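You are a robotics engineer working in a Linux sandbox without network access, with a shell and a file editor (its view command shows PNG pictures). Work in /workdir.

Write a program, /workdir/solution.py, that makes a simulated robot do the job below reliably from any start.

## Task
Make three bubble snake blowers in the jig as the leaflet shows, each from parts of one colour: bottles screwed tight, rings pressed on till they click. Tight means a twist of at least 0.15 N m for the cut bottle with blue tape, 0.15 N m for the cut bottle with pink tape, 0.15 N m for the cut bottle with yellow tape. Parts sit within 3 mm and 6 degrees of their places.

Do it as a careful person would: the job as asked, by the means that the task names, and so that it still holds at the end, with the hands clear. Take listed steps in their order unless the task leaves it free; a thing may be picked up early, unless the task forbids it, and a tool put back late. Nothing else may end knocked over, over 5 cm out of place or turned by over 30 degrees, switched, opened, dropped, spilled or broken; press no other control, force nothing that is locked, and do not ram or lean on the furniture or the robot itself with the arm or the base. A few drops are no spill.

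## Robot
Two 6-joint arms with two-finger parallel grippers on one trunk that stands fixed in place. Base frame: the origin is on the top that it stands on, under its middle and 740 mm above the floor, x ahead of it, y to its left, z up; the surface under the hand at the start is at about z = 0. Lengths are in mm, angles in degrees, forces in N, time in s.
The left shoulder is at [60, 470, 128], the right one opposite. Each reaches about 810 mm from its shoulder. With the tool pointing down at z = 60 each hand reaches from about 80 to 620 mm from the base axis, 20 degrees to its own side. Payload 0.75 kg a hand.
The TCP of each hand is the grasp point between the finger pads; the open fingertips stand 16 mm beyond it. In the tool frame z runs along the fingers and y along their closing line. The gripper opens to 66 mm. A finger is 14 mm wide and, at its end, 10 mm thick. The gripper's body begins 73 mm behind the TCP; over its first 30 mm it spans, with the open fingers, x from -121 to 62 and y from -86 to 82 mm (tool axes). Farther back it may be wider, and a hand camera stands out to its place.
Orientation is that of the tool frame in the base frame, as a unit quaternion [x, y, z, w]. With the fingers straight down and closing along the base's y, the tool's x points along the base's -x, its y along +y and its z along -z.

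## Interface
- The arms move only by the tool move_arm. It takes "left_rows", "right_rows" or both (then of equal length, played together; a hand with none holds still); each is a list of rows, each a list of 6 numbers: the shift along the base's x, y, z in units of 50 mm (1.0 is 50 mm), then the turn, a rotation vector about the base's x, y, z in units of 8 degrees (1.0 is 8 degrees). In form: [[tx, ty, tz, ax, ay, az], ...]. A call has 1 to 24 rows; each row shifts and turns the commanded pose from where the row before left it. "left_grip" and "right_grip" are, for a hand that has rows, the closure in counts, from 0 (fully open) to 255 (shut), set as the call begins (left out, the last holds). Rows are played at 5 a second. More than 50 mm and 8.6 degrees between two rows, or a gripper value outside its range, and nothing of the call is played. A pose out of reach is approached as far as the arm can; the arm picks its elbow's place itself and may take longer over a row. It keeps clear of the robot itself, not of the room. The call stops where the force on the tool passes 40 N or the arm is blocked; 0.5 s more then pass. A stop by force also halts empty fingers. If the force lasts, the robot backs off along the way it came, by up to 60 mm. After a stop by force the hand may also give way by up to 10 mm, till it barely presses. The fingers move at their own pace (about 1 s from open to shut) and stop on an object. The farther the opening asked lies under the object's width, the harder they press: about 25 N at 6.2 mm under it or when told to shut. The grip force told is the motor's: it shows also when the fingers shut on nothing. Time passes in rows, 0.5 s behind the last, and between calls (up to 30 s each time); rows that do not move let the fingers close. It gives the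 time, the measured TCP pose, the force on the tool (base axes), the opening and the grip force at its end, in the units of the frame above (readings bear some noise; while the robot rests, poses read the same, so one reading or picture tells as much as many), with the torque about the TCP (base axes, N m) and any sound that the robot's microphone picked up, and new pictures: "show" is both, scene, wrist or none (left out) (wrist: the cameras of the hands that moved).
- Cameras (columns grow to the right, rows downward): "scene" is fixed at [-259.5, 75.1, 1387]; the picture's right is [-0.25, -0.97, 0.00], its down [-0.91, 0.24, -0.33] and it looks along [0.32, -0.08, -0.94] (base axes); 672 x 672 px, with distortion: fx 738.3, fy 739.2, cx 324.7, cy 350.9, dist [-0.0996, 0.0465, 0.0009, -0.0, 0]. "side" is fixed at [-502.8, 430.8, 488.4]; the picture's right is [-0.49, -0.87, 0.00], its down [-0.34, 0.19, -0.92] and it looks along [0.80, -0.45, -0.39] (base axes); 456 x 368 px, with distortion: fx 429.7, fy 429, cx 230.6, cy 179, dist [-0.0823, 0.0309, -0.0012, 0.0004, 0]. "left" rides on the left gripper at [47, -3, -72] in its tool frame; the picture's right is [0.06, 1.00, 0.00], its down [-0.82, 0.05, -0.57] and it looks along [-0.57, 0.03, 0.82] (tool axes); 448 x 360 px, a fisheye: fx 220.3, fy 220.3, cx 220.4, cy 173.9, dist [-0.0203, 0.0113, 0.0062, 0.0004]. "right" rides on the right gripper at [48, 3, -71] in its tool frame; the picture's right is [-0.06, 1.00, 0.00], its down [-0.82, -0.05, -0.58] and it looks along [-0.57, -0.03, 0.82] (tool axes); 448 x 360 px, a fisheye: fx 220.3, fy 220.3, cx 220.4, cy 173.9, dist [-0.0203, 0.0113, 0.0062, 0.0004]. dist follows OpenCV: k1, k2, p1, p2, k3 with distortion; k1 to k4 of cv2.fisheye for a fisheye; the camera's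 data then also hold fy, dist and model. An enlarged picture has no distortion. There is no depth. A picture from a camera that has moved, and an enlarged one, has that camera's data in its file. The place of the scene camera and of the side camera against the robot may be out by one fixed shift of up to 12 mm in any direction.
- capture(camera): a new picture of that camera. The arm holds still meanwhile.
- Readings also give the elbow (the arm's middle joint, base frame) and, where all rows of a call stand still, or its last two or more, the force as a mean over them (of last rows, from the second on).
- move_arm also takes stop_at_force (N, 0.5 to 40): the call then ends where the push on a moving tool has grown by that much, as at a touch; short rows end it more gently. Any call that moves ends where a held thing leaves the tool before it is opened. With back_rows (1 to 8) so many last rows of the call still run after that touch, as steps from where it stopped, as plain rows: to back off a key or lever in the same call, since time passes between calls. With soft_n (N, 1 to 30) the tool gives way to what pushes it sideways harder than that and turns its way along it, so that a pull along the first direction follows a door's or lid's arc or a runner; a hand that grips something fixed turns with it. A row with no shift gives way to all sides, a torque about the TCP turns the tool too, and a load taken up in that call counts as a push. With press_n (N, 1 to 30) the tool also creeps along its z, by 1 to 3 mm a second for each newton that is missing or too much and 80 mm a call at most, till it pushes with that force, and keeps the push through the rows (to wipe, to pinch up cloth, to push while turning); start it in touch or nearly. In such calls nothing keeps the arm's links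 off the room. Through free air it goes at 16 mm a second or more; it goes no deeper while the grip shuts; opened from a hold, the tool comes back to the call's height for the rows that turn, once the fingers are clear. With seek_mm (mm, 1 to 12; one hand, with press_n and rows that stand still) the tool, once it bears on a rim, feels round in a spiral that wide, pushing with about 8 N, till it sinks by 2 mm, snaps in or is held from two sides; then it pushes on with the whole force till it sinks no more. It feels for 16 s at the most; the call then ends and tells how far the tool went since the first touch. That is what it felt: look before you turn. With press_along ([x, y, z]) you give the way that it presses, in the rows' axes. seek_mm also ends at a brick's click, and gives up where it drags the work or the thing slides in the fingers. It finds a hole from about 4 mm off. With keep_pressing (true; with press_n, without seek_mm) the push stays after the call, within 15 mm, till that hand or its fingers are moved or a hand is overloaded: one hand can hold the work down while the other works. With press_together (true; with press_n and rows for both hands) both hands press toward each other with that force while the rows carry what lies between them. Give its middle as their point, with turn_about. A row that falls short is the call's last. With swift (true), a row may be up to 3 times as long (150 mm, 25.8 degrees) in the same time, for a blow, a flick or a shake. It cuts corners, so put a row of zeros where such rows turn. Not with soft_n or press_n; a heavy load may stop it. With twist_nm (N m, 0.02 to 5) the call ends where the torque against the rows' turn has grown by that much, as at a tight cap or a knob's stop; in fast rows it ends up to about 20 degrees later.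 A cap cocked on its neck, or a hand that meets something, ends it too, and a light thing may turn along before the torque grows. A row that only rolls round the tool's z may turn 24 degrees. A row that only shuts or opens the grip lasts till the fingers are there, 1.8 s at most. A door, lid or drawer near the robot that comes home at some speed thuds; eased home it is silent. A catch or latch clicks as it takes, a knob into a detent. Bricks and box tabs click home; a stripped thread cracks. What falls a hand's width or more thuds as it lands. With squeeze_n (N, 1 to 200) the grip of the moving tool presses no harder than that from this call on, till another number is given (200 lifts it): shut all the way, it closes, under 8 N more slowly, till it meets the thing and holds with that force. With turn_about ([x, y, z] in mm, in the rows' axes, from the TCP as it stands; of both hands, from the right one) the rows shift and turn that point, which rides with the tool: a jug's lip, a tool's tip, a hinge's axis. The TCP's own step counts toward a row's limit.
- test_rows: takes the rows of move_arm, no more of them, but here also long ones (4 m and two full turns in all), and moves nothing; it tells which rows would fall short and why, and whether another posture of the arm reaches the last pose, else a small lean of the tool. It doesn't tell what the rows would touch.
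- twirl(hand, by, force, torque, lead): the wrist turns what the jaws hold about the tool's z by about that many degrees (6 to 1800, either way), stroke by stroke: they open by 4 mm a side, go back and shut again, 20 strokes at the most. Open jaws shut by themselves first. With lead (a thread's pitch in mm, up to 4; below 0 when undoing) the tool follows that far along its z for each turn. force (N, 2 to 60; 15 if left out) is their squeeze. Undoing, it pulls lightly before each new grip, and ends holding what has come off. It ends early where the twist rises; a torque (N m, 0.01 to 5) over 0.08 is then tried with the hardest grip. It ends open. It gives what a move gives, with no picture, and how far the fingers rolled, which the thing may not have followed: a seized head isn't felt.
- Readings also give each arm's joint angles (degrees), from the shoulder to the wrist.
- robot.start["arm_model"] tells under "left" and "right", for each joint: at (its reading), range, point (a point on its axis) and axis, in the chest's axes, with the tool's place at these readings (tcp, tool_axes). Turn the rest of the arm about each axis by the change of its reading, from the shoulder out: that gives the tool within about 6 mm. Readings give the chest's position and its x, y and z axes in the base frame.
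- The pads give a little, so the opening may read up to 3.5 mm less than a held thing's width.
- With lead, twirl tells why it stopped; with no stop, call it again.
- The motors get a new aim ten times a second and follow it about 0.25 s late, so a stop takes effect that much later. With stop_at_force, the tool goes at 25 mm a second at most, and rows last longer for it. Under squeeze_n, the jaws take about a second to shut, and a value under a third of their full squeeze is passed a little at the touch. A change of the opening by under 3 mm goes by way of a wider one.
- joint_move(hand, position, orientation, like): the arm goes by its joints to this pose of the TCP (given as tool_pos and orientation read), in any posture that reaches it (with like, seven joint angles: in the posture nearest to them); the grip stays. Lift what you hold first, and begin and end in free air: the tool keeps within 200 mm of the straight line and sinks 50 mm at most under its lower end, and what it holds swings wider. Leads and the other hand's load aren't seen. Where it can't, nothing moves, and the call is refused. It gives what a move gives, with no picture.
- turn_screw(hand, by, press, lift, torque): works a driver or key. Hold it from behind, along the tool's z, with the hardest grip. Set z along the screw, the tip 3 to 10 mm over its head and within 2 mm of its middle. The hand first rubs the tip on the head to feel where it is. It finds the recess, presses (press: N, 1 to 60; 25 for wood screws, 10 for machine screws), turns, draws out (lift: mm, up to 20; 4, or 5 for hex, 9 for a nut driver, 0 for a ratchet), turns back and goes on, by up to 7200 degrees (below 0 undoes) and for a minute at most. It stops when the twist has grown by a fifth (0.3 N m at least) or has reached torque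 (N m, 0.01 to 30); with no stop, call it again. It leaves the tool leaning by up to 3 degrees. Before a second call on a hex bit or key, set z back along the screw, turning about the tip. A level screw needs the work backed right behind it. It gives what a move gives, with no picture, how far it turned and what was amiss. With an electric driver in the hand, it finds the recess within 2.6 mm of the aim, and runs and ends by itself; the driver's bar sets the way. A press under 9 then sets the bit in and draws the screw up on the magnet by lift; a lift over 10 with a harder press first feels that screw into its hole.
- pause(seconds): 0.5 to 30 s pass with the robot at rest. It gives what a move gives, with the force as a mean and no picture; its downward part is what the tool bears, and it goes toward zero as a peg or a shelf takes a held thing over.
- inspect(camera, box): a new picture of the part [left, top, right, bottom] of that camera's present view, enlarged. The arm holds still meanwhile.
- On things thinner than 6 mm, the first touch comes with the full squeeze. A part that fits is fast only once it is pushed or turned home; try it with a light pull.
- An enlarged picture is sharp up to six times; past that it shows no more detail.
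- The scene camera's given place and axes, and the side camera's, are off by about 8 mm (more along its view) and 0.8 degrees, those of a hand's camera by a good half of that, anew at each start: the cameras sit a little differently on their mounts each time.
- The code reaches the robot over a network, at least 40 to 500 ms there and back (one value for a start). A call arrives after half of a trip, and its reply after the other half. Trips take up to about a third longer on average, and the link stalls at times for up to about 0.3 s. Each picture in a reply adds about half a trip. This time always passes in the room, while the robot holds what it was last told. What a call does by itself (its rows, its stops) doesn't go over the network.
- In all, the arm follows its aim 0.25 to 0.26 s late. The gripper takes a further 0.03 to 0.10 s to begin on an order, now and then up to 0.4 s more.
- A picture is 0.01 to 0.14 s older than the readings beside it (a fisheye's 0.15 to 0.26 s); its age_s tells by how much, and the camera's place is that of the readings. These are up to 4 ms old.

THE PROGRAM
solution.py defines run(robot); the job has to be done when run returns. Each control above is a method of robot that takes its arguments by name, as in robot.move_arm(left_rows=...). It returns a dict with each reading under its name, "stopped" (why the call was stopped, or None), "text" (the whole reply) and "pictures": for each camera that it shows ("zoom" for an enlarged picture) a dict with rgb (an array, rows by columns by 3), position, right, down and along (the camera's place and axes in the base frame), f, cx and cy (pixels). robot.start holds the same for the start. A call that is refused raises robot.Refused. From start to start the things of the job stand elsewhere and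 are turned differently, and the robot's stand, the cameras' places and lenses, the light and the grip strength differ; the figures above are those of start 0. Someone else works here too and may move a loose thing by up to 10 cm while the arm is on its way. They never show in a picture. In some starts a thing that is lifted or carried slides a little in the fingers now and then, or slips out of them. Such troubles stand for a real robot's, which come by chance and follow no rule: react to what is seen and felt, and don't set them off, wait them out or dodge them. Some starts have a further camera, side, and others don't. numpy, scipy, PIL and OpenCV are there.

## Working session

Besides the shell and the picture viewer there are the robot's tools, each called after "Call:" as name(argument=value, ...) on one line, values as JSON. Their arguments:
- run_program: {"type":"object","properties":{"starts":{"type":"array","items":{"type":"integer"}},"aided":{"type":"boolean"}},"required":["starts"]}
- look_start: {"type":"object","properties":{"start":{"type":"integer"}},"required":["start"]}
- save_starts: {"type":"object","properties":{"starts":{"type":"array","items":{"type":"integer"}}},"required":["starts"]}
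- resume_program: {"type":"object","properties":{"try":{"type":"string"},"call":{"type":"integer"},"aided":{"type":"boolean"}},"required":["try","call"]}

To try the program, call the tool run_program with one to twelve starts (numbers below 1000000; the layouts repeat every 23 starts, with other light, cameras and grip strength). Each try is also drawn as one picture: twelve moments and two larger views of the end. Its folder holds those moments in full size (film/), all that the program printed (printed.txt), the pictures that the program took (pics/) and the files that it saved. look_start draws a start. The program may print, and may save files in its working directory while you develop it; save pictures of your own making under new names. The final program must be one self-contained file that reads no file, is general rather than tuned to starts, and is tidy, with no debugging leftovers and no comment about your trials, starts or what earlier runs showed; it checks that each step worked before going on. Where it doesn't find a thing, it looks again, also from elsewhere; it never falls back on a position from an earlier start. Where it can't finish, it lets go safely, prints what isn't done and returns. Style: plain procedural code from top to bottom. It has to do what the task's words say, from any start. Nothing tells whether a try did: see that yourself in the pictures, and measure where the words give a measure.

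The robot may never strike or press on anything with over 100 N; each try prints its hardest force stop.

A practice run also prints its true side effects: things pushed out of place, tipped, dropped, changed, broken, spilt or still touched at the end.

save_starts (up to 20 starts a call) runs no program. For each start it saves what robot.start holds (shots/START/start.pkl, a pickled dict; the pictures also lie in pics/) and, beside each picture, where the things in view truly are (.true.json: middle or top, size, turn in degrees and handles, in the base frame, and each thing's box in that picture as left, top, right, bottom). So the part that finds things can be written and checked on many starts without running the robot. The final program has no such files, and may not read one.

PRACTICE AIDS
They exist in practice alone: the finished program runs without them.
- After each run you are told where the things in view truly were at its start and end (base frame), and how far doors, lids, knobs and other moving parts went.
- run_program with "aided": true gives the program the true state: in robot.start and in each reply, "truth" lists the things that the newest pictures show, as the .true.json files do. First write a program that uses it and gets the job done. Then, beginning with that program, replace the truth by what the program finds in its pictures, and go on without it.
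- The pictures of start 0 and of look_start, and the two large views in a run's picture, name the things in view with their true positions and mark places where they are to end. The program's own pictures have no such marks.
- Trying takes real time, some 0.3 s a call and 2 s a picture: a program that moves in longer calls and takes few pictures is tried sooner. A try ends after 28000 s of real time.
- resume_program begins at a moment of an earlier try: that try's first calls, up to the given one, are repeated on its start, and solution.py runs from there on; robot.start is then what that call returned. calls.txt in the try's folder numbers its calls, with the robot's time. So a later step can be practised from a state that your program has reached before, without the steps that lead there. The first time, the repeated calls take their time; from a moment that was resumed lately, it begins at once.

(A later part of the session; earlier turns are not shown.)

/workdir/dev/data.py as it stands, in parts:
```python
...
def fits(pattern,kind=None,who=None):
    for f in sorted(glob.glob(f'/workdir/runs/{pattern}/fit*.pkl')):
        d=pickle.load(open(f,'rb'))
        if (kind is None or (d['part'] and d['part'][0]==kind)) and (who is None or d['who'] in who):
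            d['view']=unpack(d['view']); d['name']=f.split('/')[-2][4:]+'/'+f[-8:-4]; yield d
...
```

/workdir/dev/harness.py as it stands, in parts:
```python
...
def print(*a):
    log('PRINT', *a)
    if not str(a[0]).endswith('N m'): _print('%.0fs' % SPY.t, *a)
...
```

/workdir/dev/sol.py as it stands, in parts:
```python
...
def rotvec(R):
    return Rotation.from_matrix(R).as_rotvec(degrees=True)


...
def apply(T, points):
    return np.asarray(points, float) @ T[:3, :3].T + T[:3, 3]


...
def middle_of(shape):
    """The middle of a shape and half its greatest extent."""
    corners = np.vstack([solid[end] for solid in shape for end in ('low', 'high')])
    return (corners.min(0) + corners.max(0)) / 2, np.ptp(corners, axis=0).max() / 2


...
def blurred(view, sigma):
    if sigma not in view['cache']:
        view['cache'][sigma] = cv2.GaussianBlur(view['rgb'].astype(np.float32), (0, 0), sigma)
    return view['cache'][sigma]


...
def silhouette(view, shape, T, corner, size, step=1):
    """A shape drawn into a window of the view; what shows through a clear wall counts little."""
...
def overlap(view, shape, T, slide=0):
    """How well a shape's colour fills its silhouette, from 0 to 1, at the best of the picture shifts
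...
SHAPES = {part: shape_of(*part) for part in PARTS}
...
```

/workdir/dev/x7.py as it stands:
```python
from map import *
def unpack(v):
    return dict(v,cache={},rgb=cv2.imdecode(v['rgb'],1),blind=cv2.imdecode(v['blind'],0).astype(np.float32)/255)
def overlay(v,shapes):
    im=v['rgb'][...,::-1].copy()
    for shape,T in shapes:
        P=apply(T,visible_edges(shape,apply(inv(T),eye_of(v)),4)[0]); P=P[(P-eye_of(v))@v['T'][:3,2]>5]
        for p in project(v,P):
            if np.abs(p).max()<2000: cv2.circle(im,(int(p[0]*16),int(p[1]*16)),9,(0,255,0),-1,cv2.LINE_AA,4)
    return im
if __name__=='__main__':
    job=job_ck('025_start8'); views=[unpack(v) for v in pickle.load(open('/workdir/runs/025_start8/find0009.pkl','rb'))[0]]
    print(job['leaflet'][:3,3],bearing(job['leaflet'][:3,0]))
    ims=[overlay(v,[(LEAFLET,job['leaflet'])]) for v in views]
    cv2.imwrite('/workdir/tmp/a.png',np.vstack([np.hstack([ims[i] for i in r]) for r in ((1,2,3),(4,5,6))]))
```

```bash
cd /workdir && cat src/i_skills.py
```

```text
# ---------------------------------------------------------------- looking closely

def camera_of(arm):
    return forward(arm['hand'], arm['q']) @ arm['on_tool'] @ arm['mount']


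def outline_of(thing):
    """Solids that hold a whole thing."""
    return [tube(50, 116, 24, ''), tube(0, 50, 14, '', top=24)] if thing['part'][0] == 'bottle' else SHAPES[thing['part']]


def zoom(job, arm, point, radius):
    """The hand camera's enlarged view of what lies within radius of a point, once the arm has come to rest."""
    drive(job, {arm['hand']: []}, touching=True)
    lens = dict(arm['lens'], T=camera_of(arm))
    size = np.array(lens['blind'].shape[::-1])
    half = np.clip(radius * scale_at(lens, point), 35, size.min() / 2 - 1)
    centre = np.clip(project(lens, point), half, size - 1 - half)
    reply = job['robot'].inspect(camera=arm['hand'], box=[int(edge) for edge in np.r_[centre - half, centre + half]])
    view = hand_view(arm, arm['reply'], reply['pictures']['zoom'])
    arm['on_tool'] = view['on_tool']
    mask_fingers(arm, view)
    return view


def behind(shape, T):
    """A test for the points that a shape hides."""
    return lambda view, X: first_hit(shape, apply(inv(T), eye_of(view)), apply(inv(T), X), -.3)[0] < .99


def behind_bearer(kind, seat):
    """A test for the points of a part at its seat that its socket or its cup hides."""
    if kind not in ('mouthpiece', 'valve'):
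        return None
    return behind(SOCKET if kind == 'mouthpiece' else shape_of('mouthpiece', ''), seat @ shift(z=-SEATS[kind]))


def around(T, distance):
    """A pose and four more to either side of it."""
    return [T] + [shift(*point) @ T for point in circle(distance, 0, 4)]


def right_way_round(view, T):
    """A hood's pose, told from its turned-over twin: its top is rough cloth, its inside smooth."""
    facing = unit(eye_of(view) - T[:3, 3]) @ T[:3, 2]
    near = T if facing > 0 else turned_over('hood', T)
    pixels = project(view, apply(near, np.vstack([circle(radius, 22, 3 * radius) for radius in range(4, 21, 2)])))
    seen = shown(view, pixels)
    if abs(facing) < .4 or seen.mean() < .4:
        return T
    fine, coarse = (np.log(blurred(view, round(size * scale_at(view, T[:3, 3]), 1)).max(-1) + 20) for size in (.2, .7))
    return near if np.median(np.abs(sample(fine - coarse, pixels))[seen]) > .018 else turned_over('hood', near)


def find_closely(job, arm, part, starts, spread, hidden=None, least=.34):
    """The pose of a part that is near one of the start poses, or None if it is not there."""
    shape, ribbed = SHAPES[part], part[0] == 'bottle'
    middle, extent = (UP * 85, 30) if ribbed else middle_of(shape)
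    view = zoom(job, arm, apply(starts[0], middle), 1.1 * extent + 11)
    if arm['held'] and arm['held']['part'] != part:
        mask_out(view, outline_of(arm['held']), arm['held']['T'], 3)
    best, merit = None, least
    for start in starts:
        for reach in (6, 3):
            T, support = fit([view], shape + RIBS * ribbed, start, spread, reach, hidden)
            match = overlap(view, shape, T)[0]
            score = max(2.5 * support, (match + 2.5 * support) / 2) if ribbed else (match + support) / 2
            if score > merit:
                best, merit = T, score + .02
        if merit > .68:
            break
    return right_way_round(view, best) if part[0] == 'hood' and best is not None else best


def measure_in_hand(job, arm):
    """Find how the held part lies in the fingers, between which it may have slid or swung; False if it isn't seen."""
    drive(job, {arm['hand']: []}, touching=True)
    thing, tool = arm['held'], tool_of(arm)
    x, y, z = tool[:3, :3].T
    slides = [(0, 0, 0), (0, 8, 0), (0, -8, 0), (7, 0, 0), (-7, 0, 0)] + [(0, 0, angle) for angle in (9, -9, 17, -17, 26, -26)]
    starts = [nudge(thing['T'], np.r_[a * x + b * z, angle * y], apply(tool, PADS)) for a, b, angle in slides]
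    axes = np.kron(np.eye(2), tool[:3, :3])

    def dented(_, X):
        return norm(X[:, None] - apply(tool, [[0, 24, 8], [0, -24, 8]]), axis=-1).min(1) < 24

    spread = axes @ np.diag(np.square([3, 2, 3, 1, 2.5, 3])) @ axes.T
    T = find_closely(job, arm, thing['part'], starts, spread, dented if thing['part'][0] == 'bottle' else None)
    if not holding(arm):
        raise RuntimeError('the %s has slipped out of the fingers' % name_of(thing))
    if T is not None:
        thing['T'], arm['grip'] = T, inv(tool_of(arm)) @ T
    return T is not None


# ---------------------------------------------------------------- picking up and putting down

SQUEEZES = {'mouthpiece': 20, 'valve': 12, 'bottle': 10, 'hood': 12, 'ring': 20}


def name_of(thing):
    return '%s %s' % thing['part'][::-1]


def holding(arm):
    return arm['held'] is not None and -7 < arm['width'] - arm['span'] < 2.5


def lose(job, arm, thing):
    """Note that a thing's place is no longer known."""
    forget(job, thing)
    job['lost'] = arm, centre_of(thing)
    if thing.get('handled') and thing['part'][0] != 'bottle':
        job['fallen'].add(thing['part'])


def take_hold(job, arm, thing, span):
    arm.update(held=thing, span=span, grip=inv(tool_of(arm)) @ thing['T'])
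    thing['handled'] = True
    set_fingers(job, arm, 0, SQUEEZES[thing['part'][0]])
    if not holding(arm):
        raise RuntimeError('the fingers did not close on the %s' % name_of(thing))


def pick(job, move):
    """Look at a thing from just above and lift it; False if it has shifted so far that the move needs new thought."""
    arm, thing = move['arm'], move['thing']
    kind, planned = thing['part'][0], thing['T']
    send_home(job, other_arm(job, arm))
    set_fingers(job, arm, opening_for(move['width']))
    travel(job, arm, shift(z=RISES[kind]) @ planned @ move['grasp'])
    spread = [5, 5, 2, .3, .3, 5] if lean(planned) < 1e-3 else [5, 5, 2, 3, 3, 3]
    T = find_closely(job, arm, thing['part'], around(planned, 8), spread)
    if T is None:
        lose(job, arm, thing)
        raise RuntimeError('the %s is not where it was' % name_of(thing))
    tool = T @ move['grasp']
    if norm(tool[:3, 3] - (planned @ move['grasp'])[:3, 3]) > 9 or T[:3, 2] @ planned[:3, 2] < 0:
        thing['T'] = tidied(T)
        return False
    thing['T'] = T
    settle(job, arm, shift(z=RISES[kind] - 12) @ tool, within=3)
    settle(job, arm, tool, within=1.3)
    if norm(tool_of(arm)[:3, 3] - tool[:3, 3]) > 5:
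        lift(job, arm, RISES[kind])
        raise RuntimeError('the fingers did not get down round the %s' % name_of(thing))
    take_hold(job, arm, thing, move['width'])
    lift(job, arm, RISES[kind])
    return True


def lift(job, arm, height):
    """Raise the hand straight up, by as much of the height as it reaches."""
    goals = [shift(z=share * height) @ tool_of(arm) for share in (1, .8, .6, .4)]
    glide(job, arm, next((goal for goal in goals if joints_for(arm, goal) is not None), goals[-1]), 8)


def let_go(job, arm):
    """Ease off, open the fingers and lift the hand."""
    kind = arm['held']['part'][0]
    drive(job, {arm['hand']: [arm['q']]}, touching=True)
    arm['held'] = None
    set_fingers(job, arm, min(66, max(arm['span'], arm['width']) + 12))
    lift(job, arm, RISES[kind])


def bring_over(job, arm, seat):
    """Take the held part over its seat and measure it there; False if it isn't seen."""
    travel(job, arm, shift(z=RISES[arm['held']['part'][0]] - 2) @ seat @ inv(arm['grip']))
    return measure_in_hand(job, arm)


def hold_over(job, arm, seat, height):
    settle(job, arm, shift(z=height) @ seat @ inv(arm['grip']), arm['grip'][:3, 3])


def height_over(arm, seat):
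    return arm['held']['T'][2, 3] - seat[2, 3]


def lower(job, arm, seat, height):
    """Aim the held part at a height over its seat; gives the height it has got to."""
    glide(job, arm, shift(z=height) @ seat @ inv(arm['grip']), 3, touching=True)
    return height_over(arm, seat)


def set_down(job, arm, place):
    """Put the held part on the table, and look where it has come to rest."""
    thing = arm['held']
    bring_over(job, arm, place)
    hold_over(job, arm, place, 10)
    for height in (3, -3):
        lower(job, arm, place, height)
    place = shift(*(thing['T'] - place)[:2, 3], -lowest(thing['part'][0], place)) @ place
    let_go(job, arm)
    T = find_closely(job, arm, thing['part'], around(place, 8), [5, 5, 2, 1, 1, 4])
    if T is None:
        lose(job, arm, thing)
    else:
        thing['T'] = tidied(T)


# ---------------------------------------------------------------- screwing a bottle in

ROLL = 140  # how far the wrist rolls to either side
PRESS = dict(press_n=4, press_along=[0, 0, -1])  # keeps the mouthpiece down in its socket


def roll_left(hand, q):
    """How far the wrist can still roll clockwise."""
    return ROLL + SIDE[hand] * q[5]


def twist_of(arm):
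    """The torque against a clockwise turn of the hand."""
    return -read_pose(arm['reply'], arm['hand'])[:3, 2] @ arm['reply'][arm['hand'] + '_ft_torque']


def upright_at(arm, point, angle=0.):
    """The pose of the upright hand with its pads at a point, turned clockwise by an angle."""
    return pointing(point, bearing(-tool_of(arm)[:3, 0]) - angle) @ shift(*-PADS)


def turn(job, arm, seat, angle, step, **options):
    """Turn the hand clockwise about the axis of a seat, at its present height."""
    point = np.r_[seat[:2, 3], apply(tool_of(arm), PADS)[2]]
    angles = np.linspace(0, angle, int(np.ceil(abs(angle) / step)) + 1)[1:]
    return drive(job, {arm['hand']: [reaching(arm, upright_at(arm, point, a)) for a in angles]}, **options)


def open_wide(job, arm):
    """Opening ends the push of a pressing hand, and with it the aim's lead."""
    arm['held'] = None
    set_fingers(job, arm, 62)
    arm['lead'] = np.zeros(6)


def wind_back(job, arm, bottle, seat):
    """Take a new grip on the bottle with the wrist at the start of its roll."""
    point = apply(seat, UP * (GRIP_HEIGHTS['bottle'] + 2))
    open_wide(job, arm)
    glide(job, arm, upright_at(arm, point + 12 * UP))
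    turn(job, arm, seat, roll_left(arm['hand'], arm['q']) - 2 * ROLL, 8)
    settle(job, arm, upright_at(arm, point), within=1.5)
    bottle['T'] = seat
    take_hold(job, arm, bottle, arm['span'])


def tighten(job, arm, seat):
    """Turn on in small steps; True once the twist has twice been well over what is asked.

    The light squeeze lets the fingers slip before the thread would strip."""
    twists = [0.]
    while len(twists) < 9 and roll_left(arm['hand'], arm['q']) > -14:
        turn(job, arm, seat, 2, 1, **PRESS)
        twists.append(twist_of(arm))
        if min(twists[-2:]) > .2:
            return True
    return False


def screw(job, arm, seat):
    """Turn the held bottle down its thread, stroke by stroke, till it is tight."""
    bottle, turned = arm['held'], 0.
    for _ in range(30):
        if roll_left(arm['hand'], arm['q']) < 12:
            wind_back(job, arm, bottle, seat)
        before = roll_left(arm['hand'], arm['q'])
        reply = turn(job, arm, seat, min(before, 100), 5, twist_nm=.2, **PRESS)
        tight = (reply['stopped'] or twist_of(arm) > .15) and tighten(job, arm, seat)
        turned += before - roll_left(arm['hand'], arm['q'])
        if tight or turned > 1400:
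            break
    print('%s: turned by %.0f degrees, to a twist of %.2f N m' % (name_of(bottle), turned, twist_of(arm)))
    return bool(tight)


# ---------------------------------------------------------------- fitting a part

# heights over the seat: where a part is still free, what the hand then aims at in turn, and where the part is home
ENTRIES = {'mouthpiece': 25, 'valve': 19, 'bottle': 29, 'hood': 25, 'ring': 16}
AIMS = {'mouthpiece': (11, 1, -3, -7), 'valve': (8, 1, -3), 'bottle': (12, 3, -2), 'hood': (12, 0, -5), 'ring': (6, 0, -4, -9, -16)}
HOME = {'mouthpiece': 4, 'valve': 7, 'bottle': 9, 'hood': 5, 'ring': 3}
OFFSETS = [(0, 0), (1.3, 0), (-1.3, 0), (0, 1.3), (0, -1.3)]  # of the aim in one attempt after another


def sighting_places(job, arm, goal):
    """Joint angles from which the hand camera sees past the held part to its goal, the best first."""
    held, room = arm['held'], room_gauge(job, arm)
    lens = dict(arm['lens'], T=camera_of(arm), on_tool=arm['on_tool'], width=arm['width'], blind=0 * arm['lens']['blind'])
    mask_fingers(arm, lens)
    mask_out(lens, outline_of(held), held['T'], 3)
    rim, camera, options = apply(goal, circle(28, 15, 20)), inv(held['T']) @ lens['T'], []
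    for distance, rise in itertools.product((20, 35, 50), (15, 30, 55)):
        for offset in circle(distance, ENTRIES[held['part'][0]] + rise, 12):
            T = shift(*offset) @ goal
            share = shown(lens, project(dict(lens, T=T @ camera), rim)).mean()
            options.append(((distance + rise) / 400 - share, joints_for(arm, T @ inv(arm['grip']))))
    return (q for _, q in sorted(options, key=lambda option: option[0]) if q is not None and q[2] > 35 and room(q) > 8)


def sight_seat(job, arm, colour, goal, attempt):
    """Look past the held part at what it goes onto; gives its seat as this hand finds it."""
    kind = arm['held']['part'][0]
    bearer, base = placed(job, BEARERS.get(kind), colour), goal @ shift(z=-SEATS[kind])
    for q in itertools.islice(sighting_places(job, arm, goal), attempt, attempt + 15, 5):
        travel(job, arm, q)
        if bearer:
            T = find_closely(job, arm, bearer['part'], around(bearer['T'], 5), [4, 4, 2, .3, .3, 3],
                             behind_bearer(bearer['part'][0], bearer['T']))
        else:
            view = zoom(job, arm, goal[:3, 3] + UP * 20, 44)
            mask_out(view, outline_of(arm['held']), arm['held']['T'], 3)
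            fits = [fit([view], SOCKET, start, [4, 4, 2, .2, .2, .4], 4) for start in around(base, 5)]
            T = max(((T, support) for T, support in fits if support > .15), key=lambda f: f[1], default=[None])[0]
        if T is not None:
            return shift(*(T - base)[:3, 3]) @ goal
    raise RuntimeError('the place for the %s is not to be seen' % name_of(arm['held']))


def push_home(job, arm, seat):
    """Lower the held part onto its seat, without leaning on it where it catches; gives whether it went home."""
    kind, job['heard'] = arm['held']['part'][0], ''
    for aim in AIMS[kind]:
        height = lower(job, arm, seat, aim)
        clicked = 'snap' in job['heard'] or 'click' in job['heard']
        aside = norm((arm['held']['T'] - seat)[:2, 3]) > 5.5
        if clicked if kind == 'ring' else aim < 4 and height < HOME[kind] and not aside:
            return True
        if aside or height > max(HOME[kind] + 2, aim + (2.5 if push_of(arm) > FRICTION else 8)):
            break
    return False


def grip_serves(job, move, seat):
    """Whether the held part still lies about as it was picked up, or else the hand has room to make up for it."""
    arm, thing = move['arm'], move['thing']
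    if norm(rotvec((arm['grip'] @ move['grasp'])[:3, :3])) < 8:
        return True
    points = place_for(job, thing, seat, move['socket'])['points']
    return strain(arm, thing['part'][0], arm['span'], seat @ inv(arm['grip']), points) < 30


def stays_at(job, arm, thing, seat, least):
    """Look whether a thing that was let go of is at its seat; if it seems not to be, look again from elsewhere."""
    tool, middle = tool_of(arm), centre_of(dict(thing, T=seat))
    for angle in (0, 50, -50):
        q = vantage(job, arm, nudge(tool, np.r_[15 * UP, angle * UP], middle), middle) if angle else None
        if q is not None:
            travel(job, arm, q)
        T = find_closely(job, arm, thing['part'], around(seat, 4), [3, 3, 1.5, 1, 1, 4], behind_bearer(thing['part'][0], seat), least)
        sight = unit(middle - camera_of(arm)[:3, 3])
        if T is not None and norm(np.cross(centre_of(dict(thing, T=T)) - middle, sight)) < 4.5:
            return True
    return False


def leans(job, arm, valve, seat):
    """Look whether a valve leans in its cup; if it does, its pose is noted."""
    def best_fit(starts, slack):
        return max((fit([view], SHAPES[valve['part']], start, [3, 3, 1.5, slack, slack, 4], reach, behind_bearer('valve', seat))
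                    for start in starts for reach in (6, 3)), key=lambda result: result[1])

    middle = apply(seat, 12 * UP)
    view = zoom(job, arm, middle, 25)
    T, support = best_fit([nudge(seat, np.r_[3.5 * side + 4.5 * UP, 38 * np.cross(UP, side)], middle) for side in circle(1, 0, 8)], 4)
    if lean(T) < 20 or support < best_fit(around(seat, 4), 1)[1] + .12:
        return False
    valve['T'] = T
    return True


def install(job, move):
    """Fit the held part to its blower, and check it."""
    arm, thing, colour, goal = move['arm'], move['thing'], move['socket'], move['goal']
    kind = thing['part'][0]
    if kind == 'bottle':
        goal = goal @ spin(2 * ROLL - roll_left(arm['hand'], reaching(arm, goal @ move['grasp'])))
    for attempt, offset in enumerate(OFFSETS):
        seat = sight_seat(job, arm, colour, goal, attempt)
        thing['bound'] = colour, seat
        aim = shift(*levelled(tool_of(arm))[:2, :2] @ offset) @ seat
        if not bring_over(job, arm, aim) or not grip_serves(job, move, aim):
            raise RuntimeError('the %s has shifted in the fingers' % name_of(thing))
        hold_over(job, arm, aim, ENTRIES[kind])
        if push_home(job, arm, aim) and (kind != 'bottle' or screw(job, arm, seat)):
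            break
        lift(job, arm, RISES[kind] - height_over(arm, seat))
    else:
        raise RuntimeError('the %s does not go home' % name_of(thing))
    if kind == 'bottle':
        open_wide(job, arm)
        lift(job, arm, 55)
    else:
        let_go(job, arm)
    thing['T'] = goal
    seated = kind in ('bottle', 'ring') or stays_at(job, arm, thing, seat, .28)  # the twist or the click has told
    if kind == 'valve' and leans(job, arm, thing, seat) or not seated:
        raise RuntimeError('the %s does not sit right' % name_of(thing))
    thing['socket'] = colour
```

```bash
cd /workdir && cat src/c_vision.py src/j_job.py && cat dev/t31.py dev/t26.py dev/data.py
```

```text
# ---------------------------------------------------------------- seeing

# hue, its tolerance and the least strength of a patch of that colour
COLOURS = {'blue': (200, 14, .25), 'pink': (-29, 24, .2), 'yellow': (49, 11, .22),
           'orange': (16, 9, .35), 'wood': (33, 11, .15)}


def blurred(view, sigma):
    if sigma not in view['cache']:
        view['cache'][sigma] = cv2.GaussianBlur(view['rgb'].astype(np.float32), (0, 0), sigma)
    return view['cache'][sigma]


def standing_out(image, size):
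    """How much brighter each pixel is than its surroundings, for features under size pixels wide."""
    return cv2.morphologyEx(image, cv2.MORPH_TOPHAT, np.ones((int(size) | 1,) * 2))


def likeness(view, colour):
    """How strongly each pixel has the colour; for a glossy colour, glare counts too."""
    if colour not in view['cache']:
        h, s, v = cv2.split(cv2.cvtColor(blurred(view, .6) / 255, cv2.COLOR_RGB2HSV))
        if colour == 'black':
            like = 2 * np.clip(.45 - v, 0, 1)
        elif colour == 'collar':
            like = 1.5 * standing_out(v * (1 - s), view['f'] / 25) / (v * (1 - s) + .2)
        elif colour.startswith('glossy'):
            glare = np.clip((v - .72) / .15, 0, 1) * np.clip(standing_out(v, view['f'] / 10) / .15, 0, 1)
            hue = COLOURS[colour.split()[1]][0]
            tinted = np.exp(-(np.minimum(np.abs((h - hue + 180) % 360 - 180), 1500 * s) / 35) ** 4)
            like = np.maximum(likeness(view, colour.split()[1]), .45 * glare * tinted)
        else:
            hue, tolerance, _ = COLOURS[colour]
            tolerance = tolerance + 10 * ((v > .97) & (s > .3))  # overexposure shifts the hue
            like = s * v / (v + .06) * np.exp(-(((h - hue + 180) % 360 - 180) / tolerance) ** 4 / 2)
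        view['cache'][colour] = like.astype(np.float32)
    return view['cache'][colour]


def silhouette(view, shape, T, corner, size, step=1):
    """A shape drawn into a window of the view; what shows through a clear wall counts little."""
    def filled(points):
        pixels = np.clip((project(view, apply(T, points)) - corner) / step, -3000, 3000)
        polygon = cv2.convexHull(np.round(pixels * 16).astype(np.int32))
        return cv2.fillConvexPoly(np.zeros(size[::-1], np.uint8), polygon, 1, shift=4)

    height = (eye_of(view) - T[:3, 3]) @ T[:3, 2]
    image = np.zeros(size[::-1], np.float32)
    for solid in shape:
        body = filled(np.vstack([solid['low'], solid['high']])).astype(np.float32)
        if 'hole' in solid and not solid['z'][0] < height < solid['z'][1]:
            ends = filled(solid['hole']['low']), filled(solid['hole']['high'])
            body *= 1 - ends[0] * ends[1]
            if solid.get('clear'):
                body *= 1 - .85 * ends[int(height > solid['z'][0])]
        image = np.maximum(image, body)
    return image


def mask_out(view, shape, T, margin=2):
    """Mark the pixels that a shape covers as blind."""
    height, width = view['blind'].shape
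    eye = apply(inv(T), eye_of(view))
    D = rays(view, mesh(np.arange(1, width + 2, 3), np.arange(1, height + 2, 3))) @ T[:3, :3]
    hit = np.isfinite(first_hit(shape, eye, eye + 100 * D.reshape(-1, 3), margin / 2)[0])
    mask = cv2.resize(hit.reshape(D.shape[:2]).astype(np.float32), None, fx=3, fy=3)
    view['blind'] = np.maximum(view['blind'], mask[:height, :width])


def overlap(view, shape, T, slide=0):
    """How well a shape's colour fills its silhouette, from 0 to 1, at the best of the picture shifts
    up to slide pixels. Also gives that shift and the share of the silhouette that is in sight."""
    colour = shape[0]['colour']
    shape = [solid for solid in shape if solid['colour'] == colour]
    middle, extent = middle_of(shape)
    middle = apply(T, middle)
    centre = np.round(project(view, middle))
    radius = np.abs(project(view, middle + 1.4 * extent * np.vstack([np.eye(3), -np.eye(3)])) - centre).max() + 4
    if radius > 600 or (middle - eye_of(view)) @ view['T'][:3, 2] < 20:
        return 0., np.zeros(2), 0.
    step = 1 + int(radius) // 40
    half, slide = int(radius / step), int(slide / step)
    drawn = silhouette(view, shape, T, centre - half * step, (2 * half + 1, 2 * half + 1), step)
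    near = cv2.dilate(np.ceil(drawn), np.ones((7, 7)))
    offsets = np.arange(-half - slide, half + slide + 1) * step
    pixels = centre + mesh(offsets, offsets)
    least = COLOURS[colour.split()[-1]][2]
    seen = shown(view, pixels).astype(np.float32)
    found = np.clip(sample(likeness(view, colour), pixels) / least * .6 - .3, 0, 1).astype(np.float32) * seen
    both, around, sight = (cv2.matchTemplate(a, b, cv2.TM_CCORR)
                           for a, b in ((found, drawn), (found ** 2, near), (seen, drawn ** 2)))
    total = (drawn ** 2).sum() + 1e-6
    match = both ** 2 / (np.maximum(sight, .6 * total) * (around + .01 * total))
    row, column = np.unravel_index(match.argmax(), match.shape)
    return float(match[row, column]), np.array([column - slide, row - slide]) * step, sight[row, column] / total


def edge_peaks(view, pixels, normals, offsets, colours, top):
    """Strength and place of the picture's edges along each normal, favouring the expected colours."""
    step = offsets[1] - offsets[0]
    line = pixels[:, None] + normals[:, None] * offsets[:, None]
    image = blurred(view, round(float(np.clip(.6 * step, .6, 2)), 1))
    a, b = (sample(image, line + k * normals[:, None] * max(.7, .7 * step)) for k in (1, -1))
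    light = (a - b).mean(-1)
    strength = np.sqrt((light ** 2 + 2 * ((a - b - light[..., None]) ** 2).sum(-1)) / ((a + b).mean(-1) / 2 + 20))
    rib = colours[:, 0] == 'rib'
    if rib.any():
        image = blurred(view, round(float(np.clip(.6 * step, 1.4, 2)), 1))
        a, middle, b = (sample(image, line[rib] + k * normals[rib, None] * max(4, 1.2 * step)).min(-1) for k in (1, 0, -1))
        strength[rib] = np.maximum(middle - (a + b) / 2 - .3 * np.abs(a - b), 0) / np.sqrt(middle + 20)
    before, after = np.roll(strength, 1, 1), np.roll(strength, -1, 1)
    peak = (strength >= before) & (strength > after)
    peak[:, [0, -1]] = False
    places = offsets + step * np.clip((before - after) / (2 * (before + after - 2 * strength) - 1e-9), -.5, .5)
    border = (colours[:, 0] != colours[:, 1]) & ~np.isin(colours, ['', 'white', 'paper']).all(1)
    top = top[:, None]
    gate = np.where(border[:, None], 0, np.where(rib[:, None] | (top * light > 0), 1, np.where(top == 0, .3, .12)))
    for colour in set(colours.ravel()) - {'', 'white', 'paper', 'rib'}:
        a, b = (sample(likeness(view, colour), line + k * normals[:, None] * max(1.8, 1.3 * step)) for k in (1, -1))
        A, B = (colours == colour).T[:, :, None]
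        least = .5 * np.clip(np.minimum(a, b) / .15 - .5, .04, 1) if colour.startswith('glossy') else .02
        contrast = np.clip((2 * A - 1) * (a - b) / (np.maximum(a, b) + .12) * 1.7, least, 1)
        gate = np.where(A & B, gate * .6 * np.clip(np.minimum(a, b) / .15, 0, 1), np.maximum(gate, (A ^ B) * contrast))
    return strength ** 2 / (strength ** 2 + 1) * peak * gate, places, border | rib


def edge_terms(view, edges, T, pivot, sigma, hidden):
    """For the edge points in sight: how a step of the pose moves them, and the edges found near them."""
    X = apply(T, edges[0])
    pixels = project(view, X)
    ok = shown(view, pixels) & ((X - eye_of(view)) @ view['T'][:3, 2] > 10)
    if hidden:
        ok &= ~hidden(view, X)
    if ok.sum() < 12:
        return None
    X, pixels, N = X[ok], pixels[ok], edges[1][ok] @ T[:3, :3].T
    G = np.stack([project(view, X + .05 * axis) - pixels for axis in np.eye(3)], -1) / .05
    tangents = unit(np.einsum('nij,nj->ni', G, np.cross(N, unit(X - eye_of(view)))))
    normals = tangents[:, ::-1] * [1, -1]
    normals *= np.sign(np.einsum('ni,nij,nj->n', normals, G, N))[:, None]
    gradient = np.einsum('ni,nij->nj', normals, G)
    offsets = np.arange(-12, 13) * max(.5, sigma / 4)
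    strength, places, border = edge_peaks(view, pixels, normals, offsets, edges[2][ok], edges[3][ok])
    return np.c_[gradient, np.radians(np.cross(X - pivot, gradient))] / sigma, strength, places / sigma, border


def fit(views, shape, prior, spread, reach, hidden=None):
    """Fit a shape's edges to the views, looking up to reach mm away from the prior pose.

    spread: how far the prior may be off (three shifts, three turns), or its covariance.
    Gives the pose and how much of its outline was found, from 0 to 1."""
    middle, extent = middle_of(shape)
    stiffness = inv(spread if np.ndim(spread) == 2 else np.diag(np.square(spread)))
    scales = [scale_at(view, apply(prior, middle)) for view in views]
    rounds = 2 + max(0, int(np.ceil(np.log(reach * max(scales) / 1.3) / np.log(1.6))))
    T, known, support = prior, {}, 0.
    for level in range(rounds):
        pivot, terms = apply(T, middle), []
        for i, (view, scale) in enumerate(zip(views, scales)):
            eye = apply(inv(T), eye_of(view))
            if i not in known or norm(eye - known[i][0]) > .03 * norm(eye):
                known[i] = eye, visible_edges(shape, eye, np.clip(2.5 / scale, extent / 50, extent / 8))
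            terms.append(edge_terms(view, known[i][1], T, pivot, max(.5, reach * scale / 2 / 1.6 ** level), hidden))
        if not any(terms):
            return T, 0.
        J, strength, places, border = map(np.concatenate, zip(*filter(None, terms)))
        off = np.r_[pivot - apply(prior, middle), rotvec(T[:3, :3] @ prior[:3, :3].T)]
        step = np.zeros(6)
        for _ in range(6):
            weights = strength * np.exp(-(places - (J @ step)[:, None]) ** 2 / 4.5)
            total = weights.sum(1)
            A = J.T * total / (total + .25) / 6
            step = np.linalg.solve(A @ J + stiffness, A @ ((weights * places).sum(1) / (total + 1e-9)) - stiffness @ off)
        found = np.minimum(total, 1)[border if border.any() else slice(None)]
        T, support = nudge(T, step, pivot), float(found.sum() / max(len(found), 40))
    return T, support


# ---------------------------------------------------------------- the job

def put_away(job, arm):
    """Put the held part down at the free place that suits its grip best."""
    thing, options = arm['held'], []
    kind = thing['part'][0]
    if room_gauge(job, arm)(arm['q']) < 5:
        lift(job, arm, RISES[kind])
    for place in itertools.chain(*resting_places(job, thing)):
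        for rise, heading in itertools.product((0, 8), HEADINGS):
            T = shift(z=rise) @ place['T'] @ spin(heading)
            options.append((strain(arm, kind, arm['span'], T @ inv(arm['grip']), place['points']) + lean(T) / 9 + rise, T))
    cost, T = min(options, key=lambda option: option[0])
    if np.isinf(cost):
        raise RuntimeError('no place to put the %s down' % name_of(thing))
    set_down(job, arm, T)


def look_after(job, arm, thing):
    """Look whether a part that has left the fingers fell into its seat. Only an upright valve is then as good as fitted."""
    kind, (colour, seat) = thing['part'][0], thing.pop('bound', (None, None))
    lose(job, arm, thing)
    let_go(job, arm)
    if colour and norm((seat - thing['T'])[:2, 3]) < 25 and stays_at(job, arm, thing, seat, .4 if kind == 'valve' else .52):
        thing['T'] = seat_of(job, kind, colour)
        if kind == 'valve' and not leans(job, arm, thing, seat):
            thing['socket'] = colour
        job.update(things=job['things'] + [thing], lost=None, upset=False)


def free_hands(job):
    for arm in job['arms'].values():
        if holding(arm):
            put_away(job, arm)
        elif arm['held']:
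            look_after(job, arm, arm['held'])


def open_steps(job):
    """What is not yet done of the leaflet's earliest unfinished step."""
    steps = ([(kind, colour) for colour in SOCKETS if not placed(job, kind, colour)] for kind in PROFILES)
    return next(filter(None, steps), [])


def advance(job):
    """Put right what a mishap has left, then move one part."""
    free_hands(job)
    if job['lost'] or job['upset'] or any(part_for(*step) in missing(job) for step in open_steps(job)):
        search(job)
    move = plan(job, open_steps(job))
    if np.isinf(move['cost']):
        job['upset'] = True
        raise RuntimeError('no way to fit a %s' % open_steps(job)[0][0])
    poses = [T @ move['grasp'] for T in (move['thing']['T'], move['goal'])]
    try:
        if not pick(job, move):
            return
        if move['socket']:
            install(job, move)
        else:
            set_down(job, move['arm'], move['goal'])
    except RuntimeError:
        move['arm']['failed'] += poses
        raise


def assemble(job):
    """Work through the leaflet till all is done, or the same trouble keeps coming back."""
    troubles = []
    for _ in range(70):
        try:
            advance(job)
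        except (RuntimeError, job['robot'].Refused) as trouble:
            print(trouble)
            troubles.append(str(trouble))
        if not open_steps(job) or troubles and troubles.count(troubles[-1]) > 3:
            return


def clear_hands(job):
    for step in (free_hands, free_hands, go_home):
        try:
            step(job)
        except (RuntimeError, job['robot'].Refused) as trouble:
            print(trouble)


def run(robot):
    job = new_job(robot)
    survey(job)
    assemble(job)
    clear_hands(job)
    undone = ['%s %s' % (colour, kind) for kind in PROFILES for colour in SOCKETS if not placed(job, kind, colour)]
    print('Not done: ' + ', '.join(undone) if undone else 'All three blowers are assembled.')
from data import *
ims=[]
for n in ('0680','0698'):
    d=pickle.load(open(f'/workdir/runs/039_start302/fit{n}.pkl','rb')); v=unpack(d['view']); sh=SHAPES[d['part']]
    ims.append(overlay(v,[(sh,d['prior'])])); R=[]
    for i,s in enumerate(d['starts']):
        for reach in (6,3):
            T,sup=fit([v],sh,s,d['spread'],reach); R.append((sup,T))
            print(i,reach,'%.2f %.2f'%(sup,overlap(v,sh,T)[0]),(T-d['prior'])[:3,3].round(),round(norm(rotvec(T[:3,:3]@d['prior'][:3,:3].T))),end=' | ')
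    print()
    ims.append(overlay(v,[(sh,max(R,key=lambda r:r[0])[1])]))
cv2.imwrite('/workdir/tmp/c.png',np.hstack(ims))
# regression of close fits: old shapes vs new
from data import *
import types,collections
old=types.ModuleType('o'); exec(''.join(open(f).read() for f in sorted(glob.glob('/workdir/tmp/src_ctx5/*.py'))),old.__dict__)
import sol as new
R=collections.defaultdict(list)
for i,d in enumerate(fits('031*',who=('pick','measure_in_hand','set_down'))):
    if i%2!=int(sys.argv[1]) or not d['ok'] or not d['part']: continue
    if apply(inv(d['T']),eye_of(d['view']))[2]>(60 if d['part'][0]!='bottle' else 116): continue
    r=[m.fit([d['view']],m.SHAPES[d['part']]+m.RIBS*(d['part'][0]=='bottle'),d['prior'],d['spread'],6) for m in (old,new)]
    R[d['part'][0]].append((r[1][1]-r[0][1],norm(centre_of(dict(d,T=r[0][0]))-centre_of(dict(d,T=r[1][0]))),norm(rotvec(r[0][0][:3,:3]@r[1][0][:3,:3].T))))
for k,a in R.items(): a=np.array(a); print(k,len(a),'dsup %.3f %.3f'%(a[:,0].mean(),a[:,0].min()),'move %.2f %.2f'%(a[:,1].mean(),a[:,1].max()),'turn %.2f %.2f'%(a[:,2].mean(),a[:,2].max()))
from x7 import *
import glob,os
PREP=[1,3,4,6,7,9,11,13,15,19,20,21]
def views_of(name):
    if isinstance(name,int): return pickle.load(open(f'/workdir/tmp/prep{name}.pkl','rb'))[2]
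    f=sorted(glob.glob(f'/workdir/runs/{name}/find*.pkl'))[0]
    return [unpack(v) for v in pickle.load(open(f,'rb'))[0]]
def layout_of(name): return name if isinstance(name,int) else int(name.split('start')[1])%23
SETS=PREP+[f'025_start{s}' for s in (0,2,3,5,8,10)]
def fits(pattern,kind=None,who=None):
    for f in sorted(glob.glob(f'/workdir/runs/{pattern}/fit*.pkl')):
        d=pickle.load(open(f,'rb'))
        if (kind is None or (d['part'] and d['part'][0]==kind)) and (who is None or d['who'] in who):
            d['view']=unpack(d['view']); d['name']=f.split('/')[-2][4:]+'/'+f[-8:-4]; yield d
def true_of(d,T=None):
    part=d['part']; mid=apply(d['T'] if T is None else T,[0,0,height_of(part[0])/2])
    c=[t for t in d['truth'] if part[0] in t['name'] and (part[1]=='orange' or part[1] in t['name'])]
    t=min(c,key=lambda t:norm(mid-t['centre'])); return mid-t['centre'],t['tilt']
```

```bash
cd /workdir/dev && export OMP_NUM_THREADS=1 && python3 t31.py; cat > t32.py <<'E'
# distribution of in-hand fit displacement (tool frame unknown -> camera frame) in successful runs
from data import *
import collections
R=collections.defaultdict(list)
for pat in ('031*','035*','039*'):
    for d in fits(pat,who=('measure_in_hand',)):
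        if not d['ok']: print('notok',d['name'],d['part']); continue
        m=middle_of(SHAPES[d['part']])[0]
        dd=apply(d['T'],m)-apply(d['prior'],m)
        R[d['part'][0]].append((norm(dd),norm(rotvec(d['T'][:3,:3]@d['prior'][:3,:3].T)),d['name']))
for k,a in R.items():
    v=np.array([x[:2] for x in a]); print(k,len(a),np.percentile(v[:,0],[50,90,97,100]).round(1),np.percentile(v[:,1],[50,90,97,100]).round(1),[(x[2],round(x[0]),round(x[1])) for x in a if x[0]>7])
print(d.keys())
E
python3 t32.py; cat harness.py
```

```text
0 6 0.29 0.28 [ 0. -1.  2.] 5 | 0 3 0.29 0.28 [ 0. -1.  2.] 4 | 1 6 0.25 0.32 [ 0. -1. -1.] 8 | 1 3 0.31 0.27 [-0. -2.  2.] 1 | 2 6 0.30 0.28 [ 0. -1.  2.] 4 | 2 3 0.31 0.28 [ 0. -2.  2.] 4 | 3 6 0.26 0.32 [ 0. -1. -1.] 8 | 3 3 0.04 0.04 [-2. -8. -4.] 1 | 4 6 0.27 0.65 [  8.  10. -12.] 4 | 4 3 0.27 0.64 [  8.  10. -12.] 3 | 5 6 0.32 0.27 [-0. -2.  2.] 2 | 5 3 0.32 0.27 [-0. -2.  2.] 2 | 6 6 0.25 0.32 [ 0. -1. -1.] 8 | 6 3 0.25 0.32 [ 0. -1. -1.] 9 | 7 6 0.17 0.29 [-1. -2.  5.] 10 | 7 3 0.13 0.21 [-1. -3.  4.] 22 | 8 6 0.27 0.32 [ 0. -1. -1.] 9 | 8 3 0.27 0.32 [ 0. -1. -1.] 8 | 9 6 0.11 0.23 [-2. -4.  6.] 24 | 9 3 0.13 0.21 [-2. -4.  4.] 25 | 10 6 0.14 0.24 [ 1.  1. -1.] 16 | 10 3 0.27 0.31 [ 0. -0. -1.] 9 | 
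0 6 0.24 0.52 [0. 2. 4.] 4 | 0 3 0.23 0.53 [-1.  0.  6.] 4 | 1 6 0.23 0.49 [2. 1. 3.] 6 | 1 3 0.06 0.26 [ 2. -0. -8.] 2 | 2 6 0.22 0.52 [1. 3. 4.] 1 | 2 3 0.22 0.52 [0. 2. 4.] 3 | 3 6 0.20 0.53 [-3. -4.  8.] 7 | 3 3 0.08 0.31 [-3. -4. -3.] 2 | 4 6 0.25 0.49 [5. 6. 1.] 4 | 4 3 0.26 0.48 [5. 6. 0.] 4 | 5 6 0.20 0.52 [0. 1. 5.] 1 | 5 3 0.07 0.35 [-3. -4.  0.] 12 | 6 6 0.24 0.51 [1. 2. 4.] 4 | 6 3 0.24 0.51 [-0.  1.  4.] 5 | 7 6 0.10 0.37 [  3. -10.  -5.] 22 | 7 3 0.08 0.29 [-4. -5. -7.] 22 | 8 6 0.23 0.49 [2. 2. 3.] 5 | 8 3 0.21 0.48 [2. 3. 2.] 6 | 9 6 0.18 0.56 [  1. -15. -11.] 37 | 9 3 0.11 0.38 [ -5.  -7. -10.] 27 | 10 6 0.11 0.38 [ 5.  8. -5.] 18 | 10 3 0.12 0.26 [5. 6. 5.] 26 | 
notok start36/0569 ('bottle', 'pink')
mouthpiece 93 [1.7 3.1 4.5 5.3] [ 1.2  5.2  9.5 10.8] []
valve 87 [1.6 3.  3.8 4. ] [ 1.6  6.   9.4 15.6] []
bottle 103 [2.8 5.  6.3 8.9] [1.4 2.8 3.9 5.6] [('start29/0293', 9, 1)]
hood 57 [1.5 3.2 5.3 6.1] [2.5 4.  4.4 5.1] []
ring 71 [ 1.4  3.4  5.9 23.4] [ 0.7  2.9  6.  17.2] [('start302/0680', 17, 4), ('start302/0770', 23, 11)]
dict_keys(['view', 'part', 'shape', 'prior', 'starts', 'spread', 'reach', 'T', 'truth', 'who', 'ok', 'name'])
import pickle, time, sys, os, traceback
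np.set_printoptions(precision=1, suppress=True, linewidth=220)
LOG = None; SPY = None
def log(*a):
    global LOG
    LOG = LOG or open('log.txt', 'w')
    _print(*a, file=LOG, flush=True)
_print = print
def print(*a):
    log('PRINT', *a)
    if not str(a[0]).endswith('N m'): _print('%.0fs' % SPY.t, *a)
def show_T(T): return '%s lean %s yaw %.1f' % (T[:3, 3], np.degrees(T[:2, 2]), bearing(T[:2, 0]))
class Spy:
    def __init__(s, robot, n=0):
        global SPY
        s.r, s.n, s.start, s.Refused, s.truth, s.pics, s.t = robot, n, robot.start, robot.Refused, [], 0, 0; SPY = s
    def __getattr__(s, name):
        f = getattr(s.r, name)
        def call(**kw):
            r = f(**kw); s.n += 1
            who = sys._getframe(1); chain = []
            while who and len(chain) < 4 and who.f_code.co_name != 'run':
                if who.f_code.co_name not in ('drive', 'wrapped', 'glide'): chain.append(who.f_code.co_name)
                who = who.f_back
            hands = [h for h in SIDE if h + '_rows' in kw or kw.get('hand') == h]
            args = {k: (len(v) if k.endswith('_rows') and isinstance(v, list) else v) for k, v in kw.items() if v != 'none' and k not in ('hand', 'press_along', 'box')}
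            out = ''.join(' | %s F%s Tq%s w%.1f g%.0f' % (np.array(r[h + '_tool_pos']), np.array(r[h + '_contact_force']).round().astype(int), r[h + '_ft_torque'], r[h + '_gripper_width'], r[h + '_grip_force']) for h in hands)
            more = {k: v for k, v in r.items() if not k.startswith(('left', 'right', 'chest', 'stopped')) and k not in ('t', 'pictures', 'truth', 'text', 'taken') and 'times; it' not in k}
            s.t = r.get('t', s.t); s.pics += len(r.get('pictures') or ())
            log('#%d %.0fs' % (s.n, s.t), '<'.join(chain[:2]), name if name != 'move_arm' else '', ' '.join('%s=%s' % x for x in args.items()), out, 'STOP ' + r['stopped'][:110] if r.get('stopped') else '', more or '')
            if r.get('pictures'): s.truth = r.get('truth') or []
            return r
        return call
def checkpoint(job):
    robot = job['robot']; job['robot'] = None
    for arm in job['arms'].values(): arm['reply'] = {k: v for k, v in arm['reply'].items() if k != 'pictures'}; arm['lens'] = dict(arm['lens'], rgb=None, cache={}, blind=arm['lens']['blind'].astype(np.uint8))
    pickle.dump((job, robot.n), open('ck_%d.pkl' % robot.n, 'wb')); job['robot'] = robot
    log('CHECKPOINT call', robot.n)
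def restore(robot, path):
    job, n = pickle.load(open(path, 'rb')); job['robot'] = Spy(robot, n)
    return job
def watch(name, describe, before=None):
    f = globals()[name]
    def wrapped(*a, **k):
        if before: before(*a, **k)
        r = f(*a, **k); text = describe(r, *a, **k)
        if text: log('   ', text)
        return r
    globals()[name] = wrapped
def pack(view): return dict(view, cache={}, rgb=cv2.imencode('.png', view['rgb'])[1], blind=cv2.imencode('.png', (view['blind'] * 255).astype(np.uint8))[1])
def versus(part, T):
    mid = apply(T, [0, 0, height_of(part[0]) / 2])
    c = [t for t in SPY.truth if part[0] in t['name'] and (part[1] == 'orange' or part[1] in t['name'])]
    if not c: return ''
    t = min(c, key=lambda t: norm(mid - t['centre']))
    return 'TRUE %s tilt %d err %s' % (np.array(t['centre']).astype(int), t['tilt'], mid - t['centre'])
def overlay(view, shape, T, hidden, name):
    im = view['rgb'][..., ::-1].copy()
    P = apply(T, visible_edges(shape, apply(inv(T), eye_of(view)), 1.2)[0])
    if hidden: P = P[~hidden(view, P)]
    px = project(view, P)
    for p, ok in zip(px, shown(view, px)):
        if np.abs(p).max() < 2000: cv2.circle(im, (int(p[0] * 16), int(p[1] * 16)), 10, (0, 255, 0) if ok else (0, 0, 255), -1, cv2.LINE_AA, 4)
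    cv2.imwrite(name + '.jpg', im, [cv2.IMWRITE_JPEG_QUALITY, 80])
FITS = []
def d_fit(r, views, shape, prior, spread, reach, hidden=None):
    if len(views) == 1 and views[0].get('model') != 'fisheye':
        if FITS and FITS[0]['n'] != SPY.n: FITS.clear()
        FITS.append(dict(n=SPY.n, view=views[0], shape=shape, prior=prior, spread=spread, reach=reach, hidden=hidden, T=r[0], sup=r[1]))
        if shape is SOCKET and len(FITS) == 5: return report(max(FITS, key=lambda f: f['sup']), None, 'sight_seat', True)
def report(f, part, who, ok):
    name, T, prior = 'fit%04d' % SPY.n, f['T'], FITS[0]['prior']
    overlay(f['view'], f['shape'], T, f['hidden'], name)
    pickle.dump(dict(view=pack(f['view']), part=part, shape=None if part else f['shape'], prior=prior, starts=[g['prior'] for g in FITS if g['reach'] > 3], spread=f['spread'], reach=f['reach'], T=T, truth=SPY.truth, who=who, ok=ok), open(name + '.pkl', 'wb'))
    return '%s %s %s %s n%d sup %.2f match %.2f moved %s %s -> %s %s' % (name, who, '-'.join(part or ['socket']), 'ok' if ok else 'NONE', len(FITS), f['sup'], overlap(f['view'], SHAPES[part], T)[0] if part else 0, T[:3, 3] - prior[:3, 3], rotvec(T[:3, :3] @ prior[:3, :3].T), show_T(T), versus(part, T) if part else '')
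def d_close(r, job, arm, part, *a, **k):
    return report(next((f for f in FITS if f['T'] is r), FITS[0] if r is None else dict(FITS[0], T=r)), part, sys._getframe(2).f_code.co_name, r is not None)
watch('fit', d_fit)
watch('find_closely', d_close)
watch('settle', lambda r, job, arm, goal, point=(0, 0, 0), within=0: 'settle miss %s %s' % (apply(tool_of(arm), point) - apply(goal, point), rotvec(tool_of(arm)[:3, :3] @ goal[:3, :3].T)))
watch('travel', lambda r, job, arm, goal, **k: 'travel miss %s' % (tool_of(arm)[:3, 3] - (forward(arm['hand'], goal) @ shift(*tcp_offset(arm)) if np.ndim(goal) == 1 else goal)[:3, 3]))
watch('plan', lambda r, job, steps: 'PLAN none' if np.isinf(r['cost']) else 'PLAN %s at %s cost %.1f %s tilt %.0f socket %s -> %s cpu %.0f' % (r['thing']['part'], show_T(r['thing']['T']), r['cost'], r['arm']['hand'], 180 - lean(r['thing']['T'] @ r['grasp']), r['socket'], show_T(r['goal']), time.process_time()), lambda job, steps: checkpoint(job))
watch('lower', lambda r, job, arm, seat, h: 'lower to %.1f got %.1f off %s' % (h, r, arm['held']['T'][:2, 3] - seat[:2, 3]))
watch('turn', lambda r, job, arm, seat, *a, **k: 'turn left %.0f twist %.2f off %s' % (roll_left(arm['hand'], arm['q']), twist_of(arm), apply(tool_of(arm), PADS) - seat[:3, 3]))
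watch('stays_at', lambda r, job, arm, thing, seat, least: 'STAYS %s %s' % (r, name_of(thing)))
watch('leans', lambda r, job, arm, thing, seat: 'LEANS %s %s' % (r, versus(thing['part'], thing['T'])))
def d_find(r, views, wanted, known, hints=(), fallen=()):
    pickle.dump(([pack(v) for v in views], list(wanted), known, r), open('find%04d.pkl' % SPY.n, 'wb'))
    return 'FOUND of %d: ' % len(wanted) + '; '.join('%s %s l%.0f m%.2f' % (name_of(t), centre_of(t).round(), lean(t['T']), t['merit']) for t in r)
watch('find_parts', d_find)
watch('calibrate', lambda r, arms, views: 'calibrated %s %s' % (r, [a['offsets'] for a in arms.values()]))
_run = run
def run(robot):
    try:
        if os.path.exists('/workdir/RESUME'):
            job = restore(robot, open('/workdir/RESUME').read().strip()); assemble(job); clear_hands(job)
        else: _run(Spy(robot))
    except BaseException:
        log('CRASH', traceback.format_exc()); raise
```

```bash
cd /workdir/dev && export OMP_NUM_THREADS=1 && cat > t33.py <<'E'
from data import *
import collections
for pat in ('031*','035*','039*'):
  for d in fits(pat,kind='ring',who=('measure_in_hand',)):
    v=d['view']; T=d['T'] if norm((d['T']-d['prior'])[:3,3])<8 else d['prior']
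    sh=SHAPES[d['part']]
    H,W=v['rgb'].shape[:2]
    s=silhouette(v,sh,T,np.zeros(2),(W,H))>0.5
    s=cv2.erode(s.astype(np.uint8),np.ones((7,7)))>0
    s&=v['blind']<.5
    hsv=cv2.cvtColor(blurred(v,1.5)/255,cv2.COLOR_RGB2HSV)[s]
    h=(hsv[:,0]+180)%360-180 if d['part'][1]=='pink' else hsv[:,0]
    m=overlap(v,sh,T)[0]
    if m<.7: print(d['name'],d['part'][1],'m%.2f'%m,'h',np.percentile(h,[10,50,90]).round(),'s',np.percentile(hsv[:,1],[10,50,90]).round(2),'v',np.percentile(hsv[:,2],[10,50,90]).round(2))
E
python3 t33.py
```

```text
start23/0679 pink m0.59 h [-48. -47. -28.] s [0.3 0.5 0.5] v [0.3 0.4 0.5]
start26/0699 pink m0.65 h [-48. -40. -17.] s [0.4 0.5 0.5] v [0.3 0.4 0.9]
start28/0623 pink m0.63 h [-30. -18.   5.] s [0.1 0.5 0.5] v [0.4 0.7 1. ]
start28/0651 blue m0.65 h [167. 200. 205.] s [0.1 0.7 0.9] v [0.3 0.7 1. ]
start29/0615 pink m0.59 h [-53. -50. -27.] s [0.3 0.5 0.5] v [0.4 0.5 1. ]
start31/0628 pink m0.68 h [-47. -38. -23.] s [0.3 0.5 0.5] v [0.3 0.5 1. ]
start31/0658 blue m0.68 h [193. 196. 208.] s [0.5 0.8 0.9] v [0.5 1.  1. ]
start36/0912 yellow m0.69 h [49. 54. 57.] s [0.3 0.7 0.8] v [0.4 0.4 1. ]
start36/0943 blue m0.69 h [199. 206. 211.] s [0.2 0.7 0.9] v [0.3 0.6 1. ]
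start36/0956 blue m0.68 h [191. 207. 211.] s [0.1 0.7 0.9] v [0.3 0.6 1. ]
start209/0556 pink m0.68 h [-54. -27. -24.] s [0.4 0.5 0.5] v [0.3 0.8 0.9]
start300/0608 pink m0.65 h [-49. -46. -29.] s [0.4 0.5 0.5] v [0.4 0.6 0.8]
start302/0651 yellow m0.58 h [50. 59. 61.] s [0.5 0.6 0.8] v [0.3 0.4 0.8]
start302/0680 pink m0.25 h [-65. -62. -30.] s [0.4 0.5 0.5] v [0.3 0.4 0.8]
start302/0698 pink m0.52 h [-143.  -29.  -27.] s [0.2 0.5 0.6] v [0.3 0.6 0.7]
start302/0714 pink m0.52 h [-135.  -32.  -26.] s [0.3 0.5 0.6] v [0.3 0.5 0.6]
start302/0737 pink m0.58 h [-137.  -40.  -26.] s [0.2 0.5 0.6] v [0.3 0.5 0.7]
start302/0754 pink m0.57 h [-143.  -31.  -27.] s [0.4 0.5 0.6] v [0.3 0.5 0.7]
start302/0770 pink m0.04 h [-145. -143.  -96.] s [0.2 0.2 0.2] v [0.6 0.6 0.6]
start302/0800 pink m0.61 h [-64. -34. -30.] s [0.4 0.5 0.6] v [0.3 0.4 0.8]
start303/0573 yellow m0.68 h [45. 52. 53.] s [0.5 0.7 0.7] v [0.3 0.4 0.8]
start303/0637 pink m0.68 h [-47. -30. -18.] s [0.4 0.5 0.7] v [0.4 0.4 1. ]
start304/0584 yellow m0.68 h [51. 54. 61.] s [0.3 0.7 0.8] v [0.3 0.8 0.9]
start304/0618 pink m0.53 h [-56. -44. -26.] s [0.3 0.5 0.5] v [0.4 0.5 1. ]
start305/0585 pink m0.62 h [-51. -45. -22.] s [0.2 0.5 0.5] v [0.3 0.4 1. ]
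start306/0618 pink m0.65 h [-39. -21. -15.] s [0.1 0.5 0.6] v [0.2 0.5 0.8]
start307/0673 pink m0.59 h [-53. -49. -25.] s [0.3 0.5 0.5] v [0.3 0.5 1. ]
```

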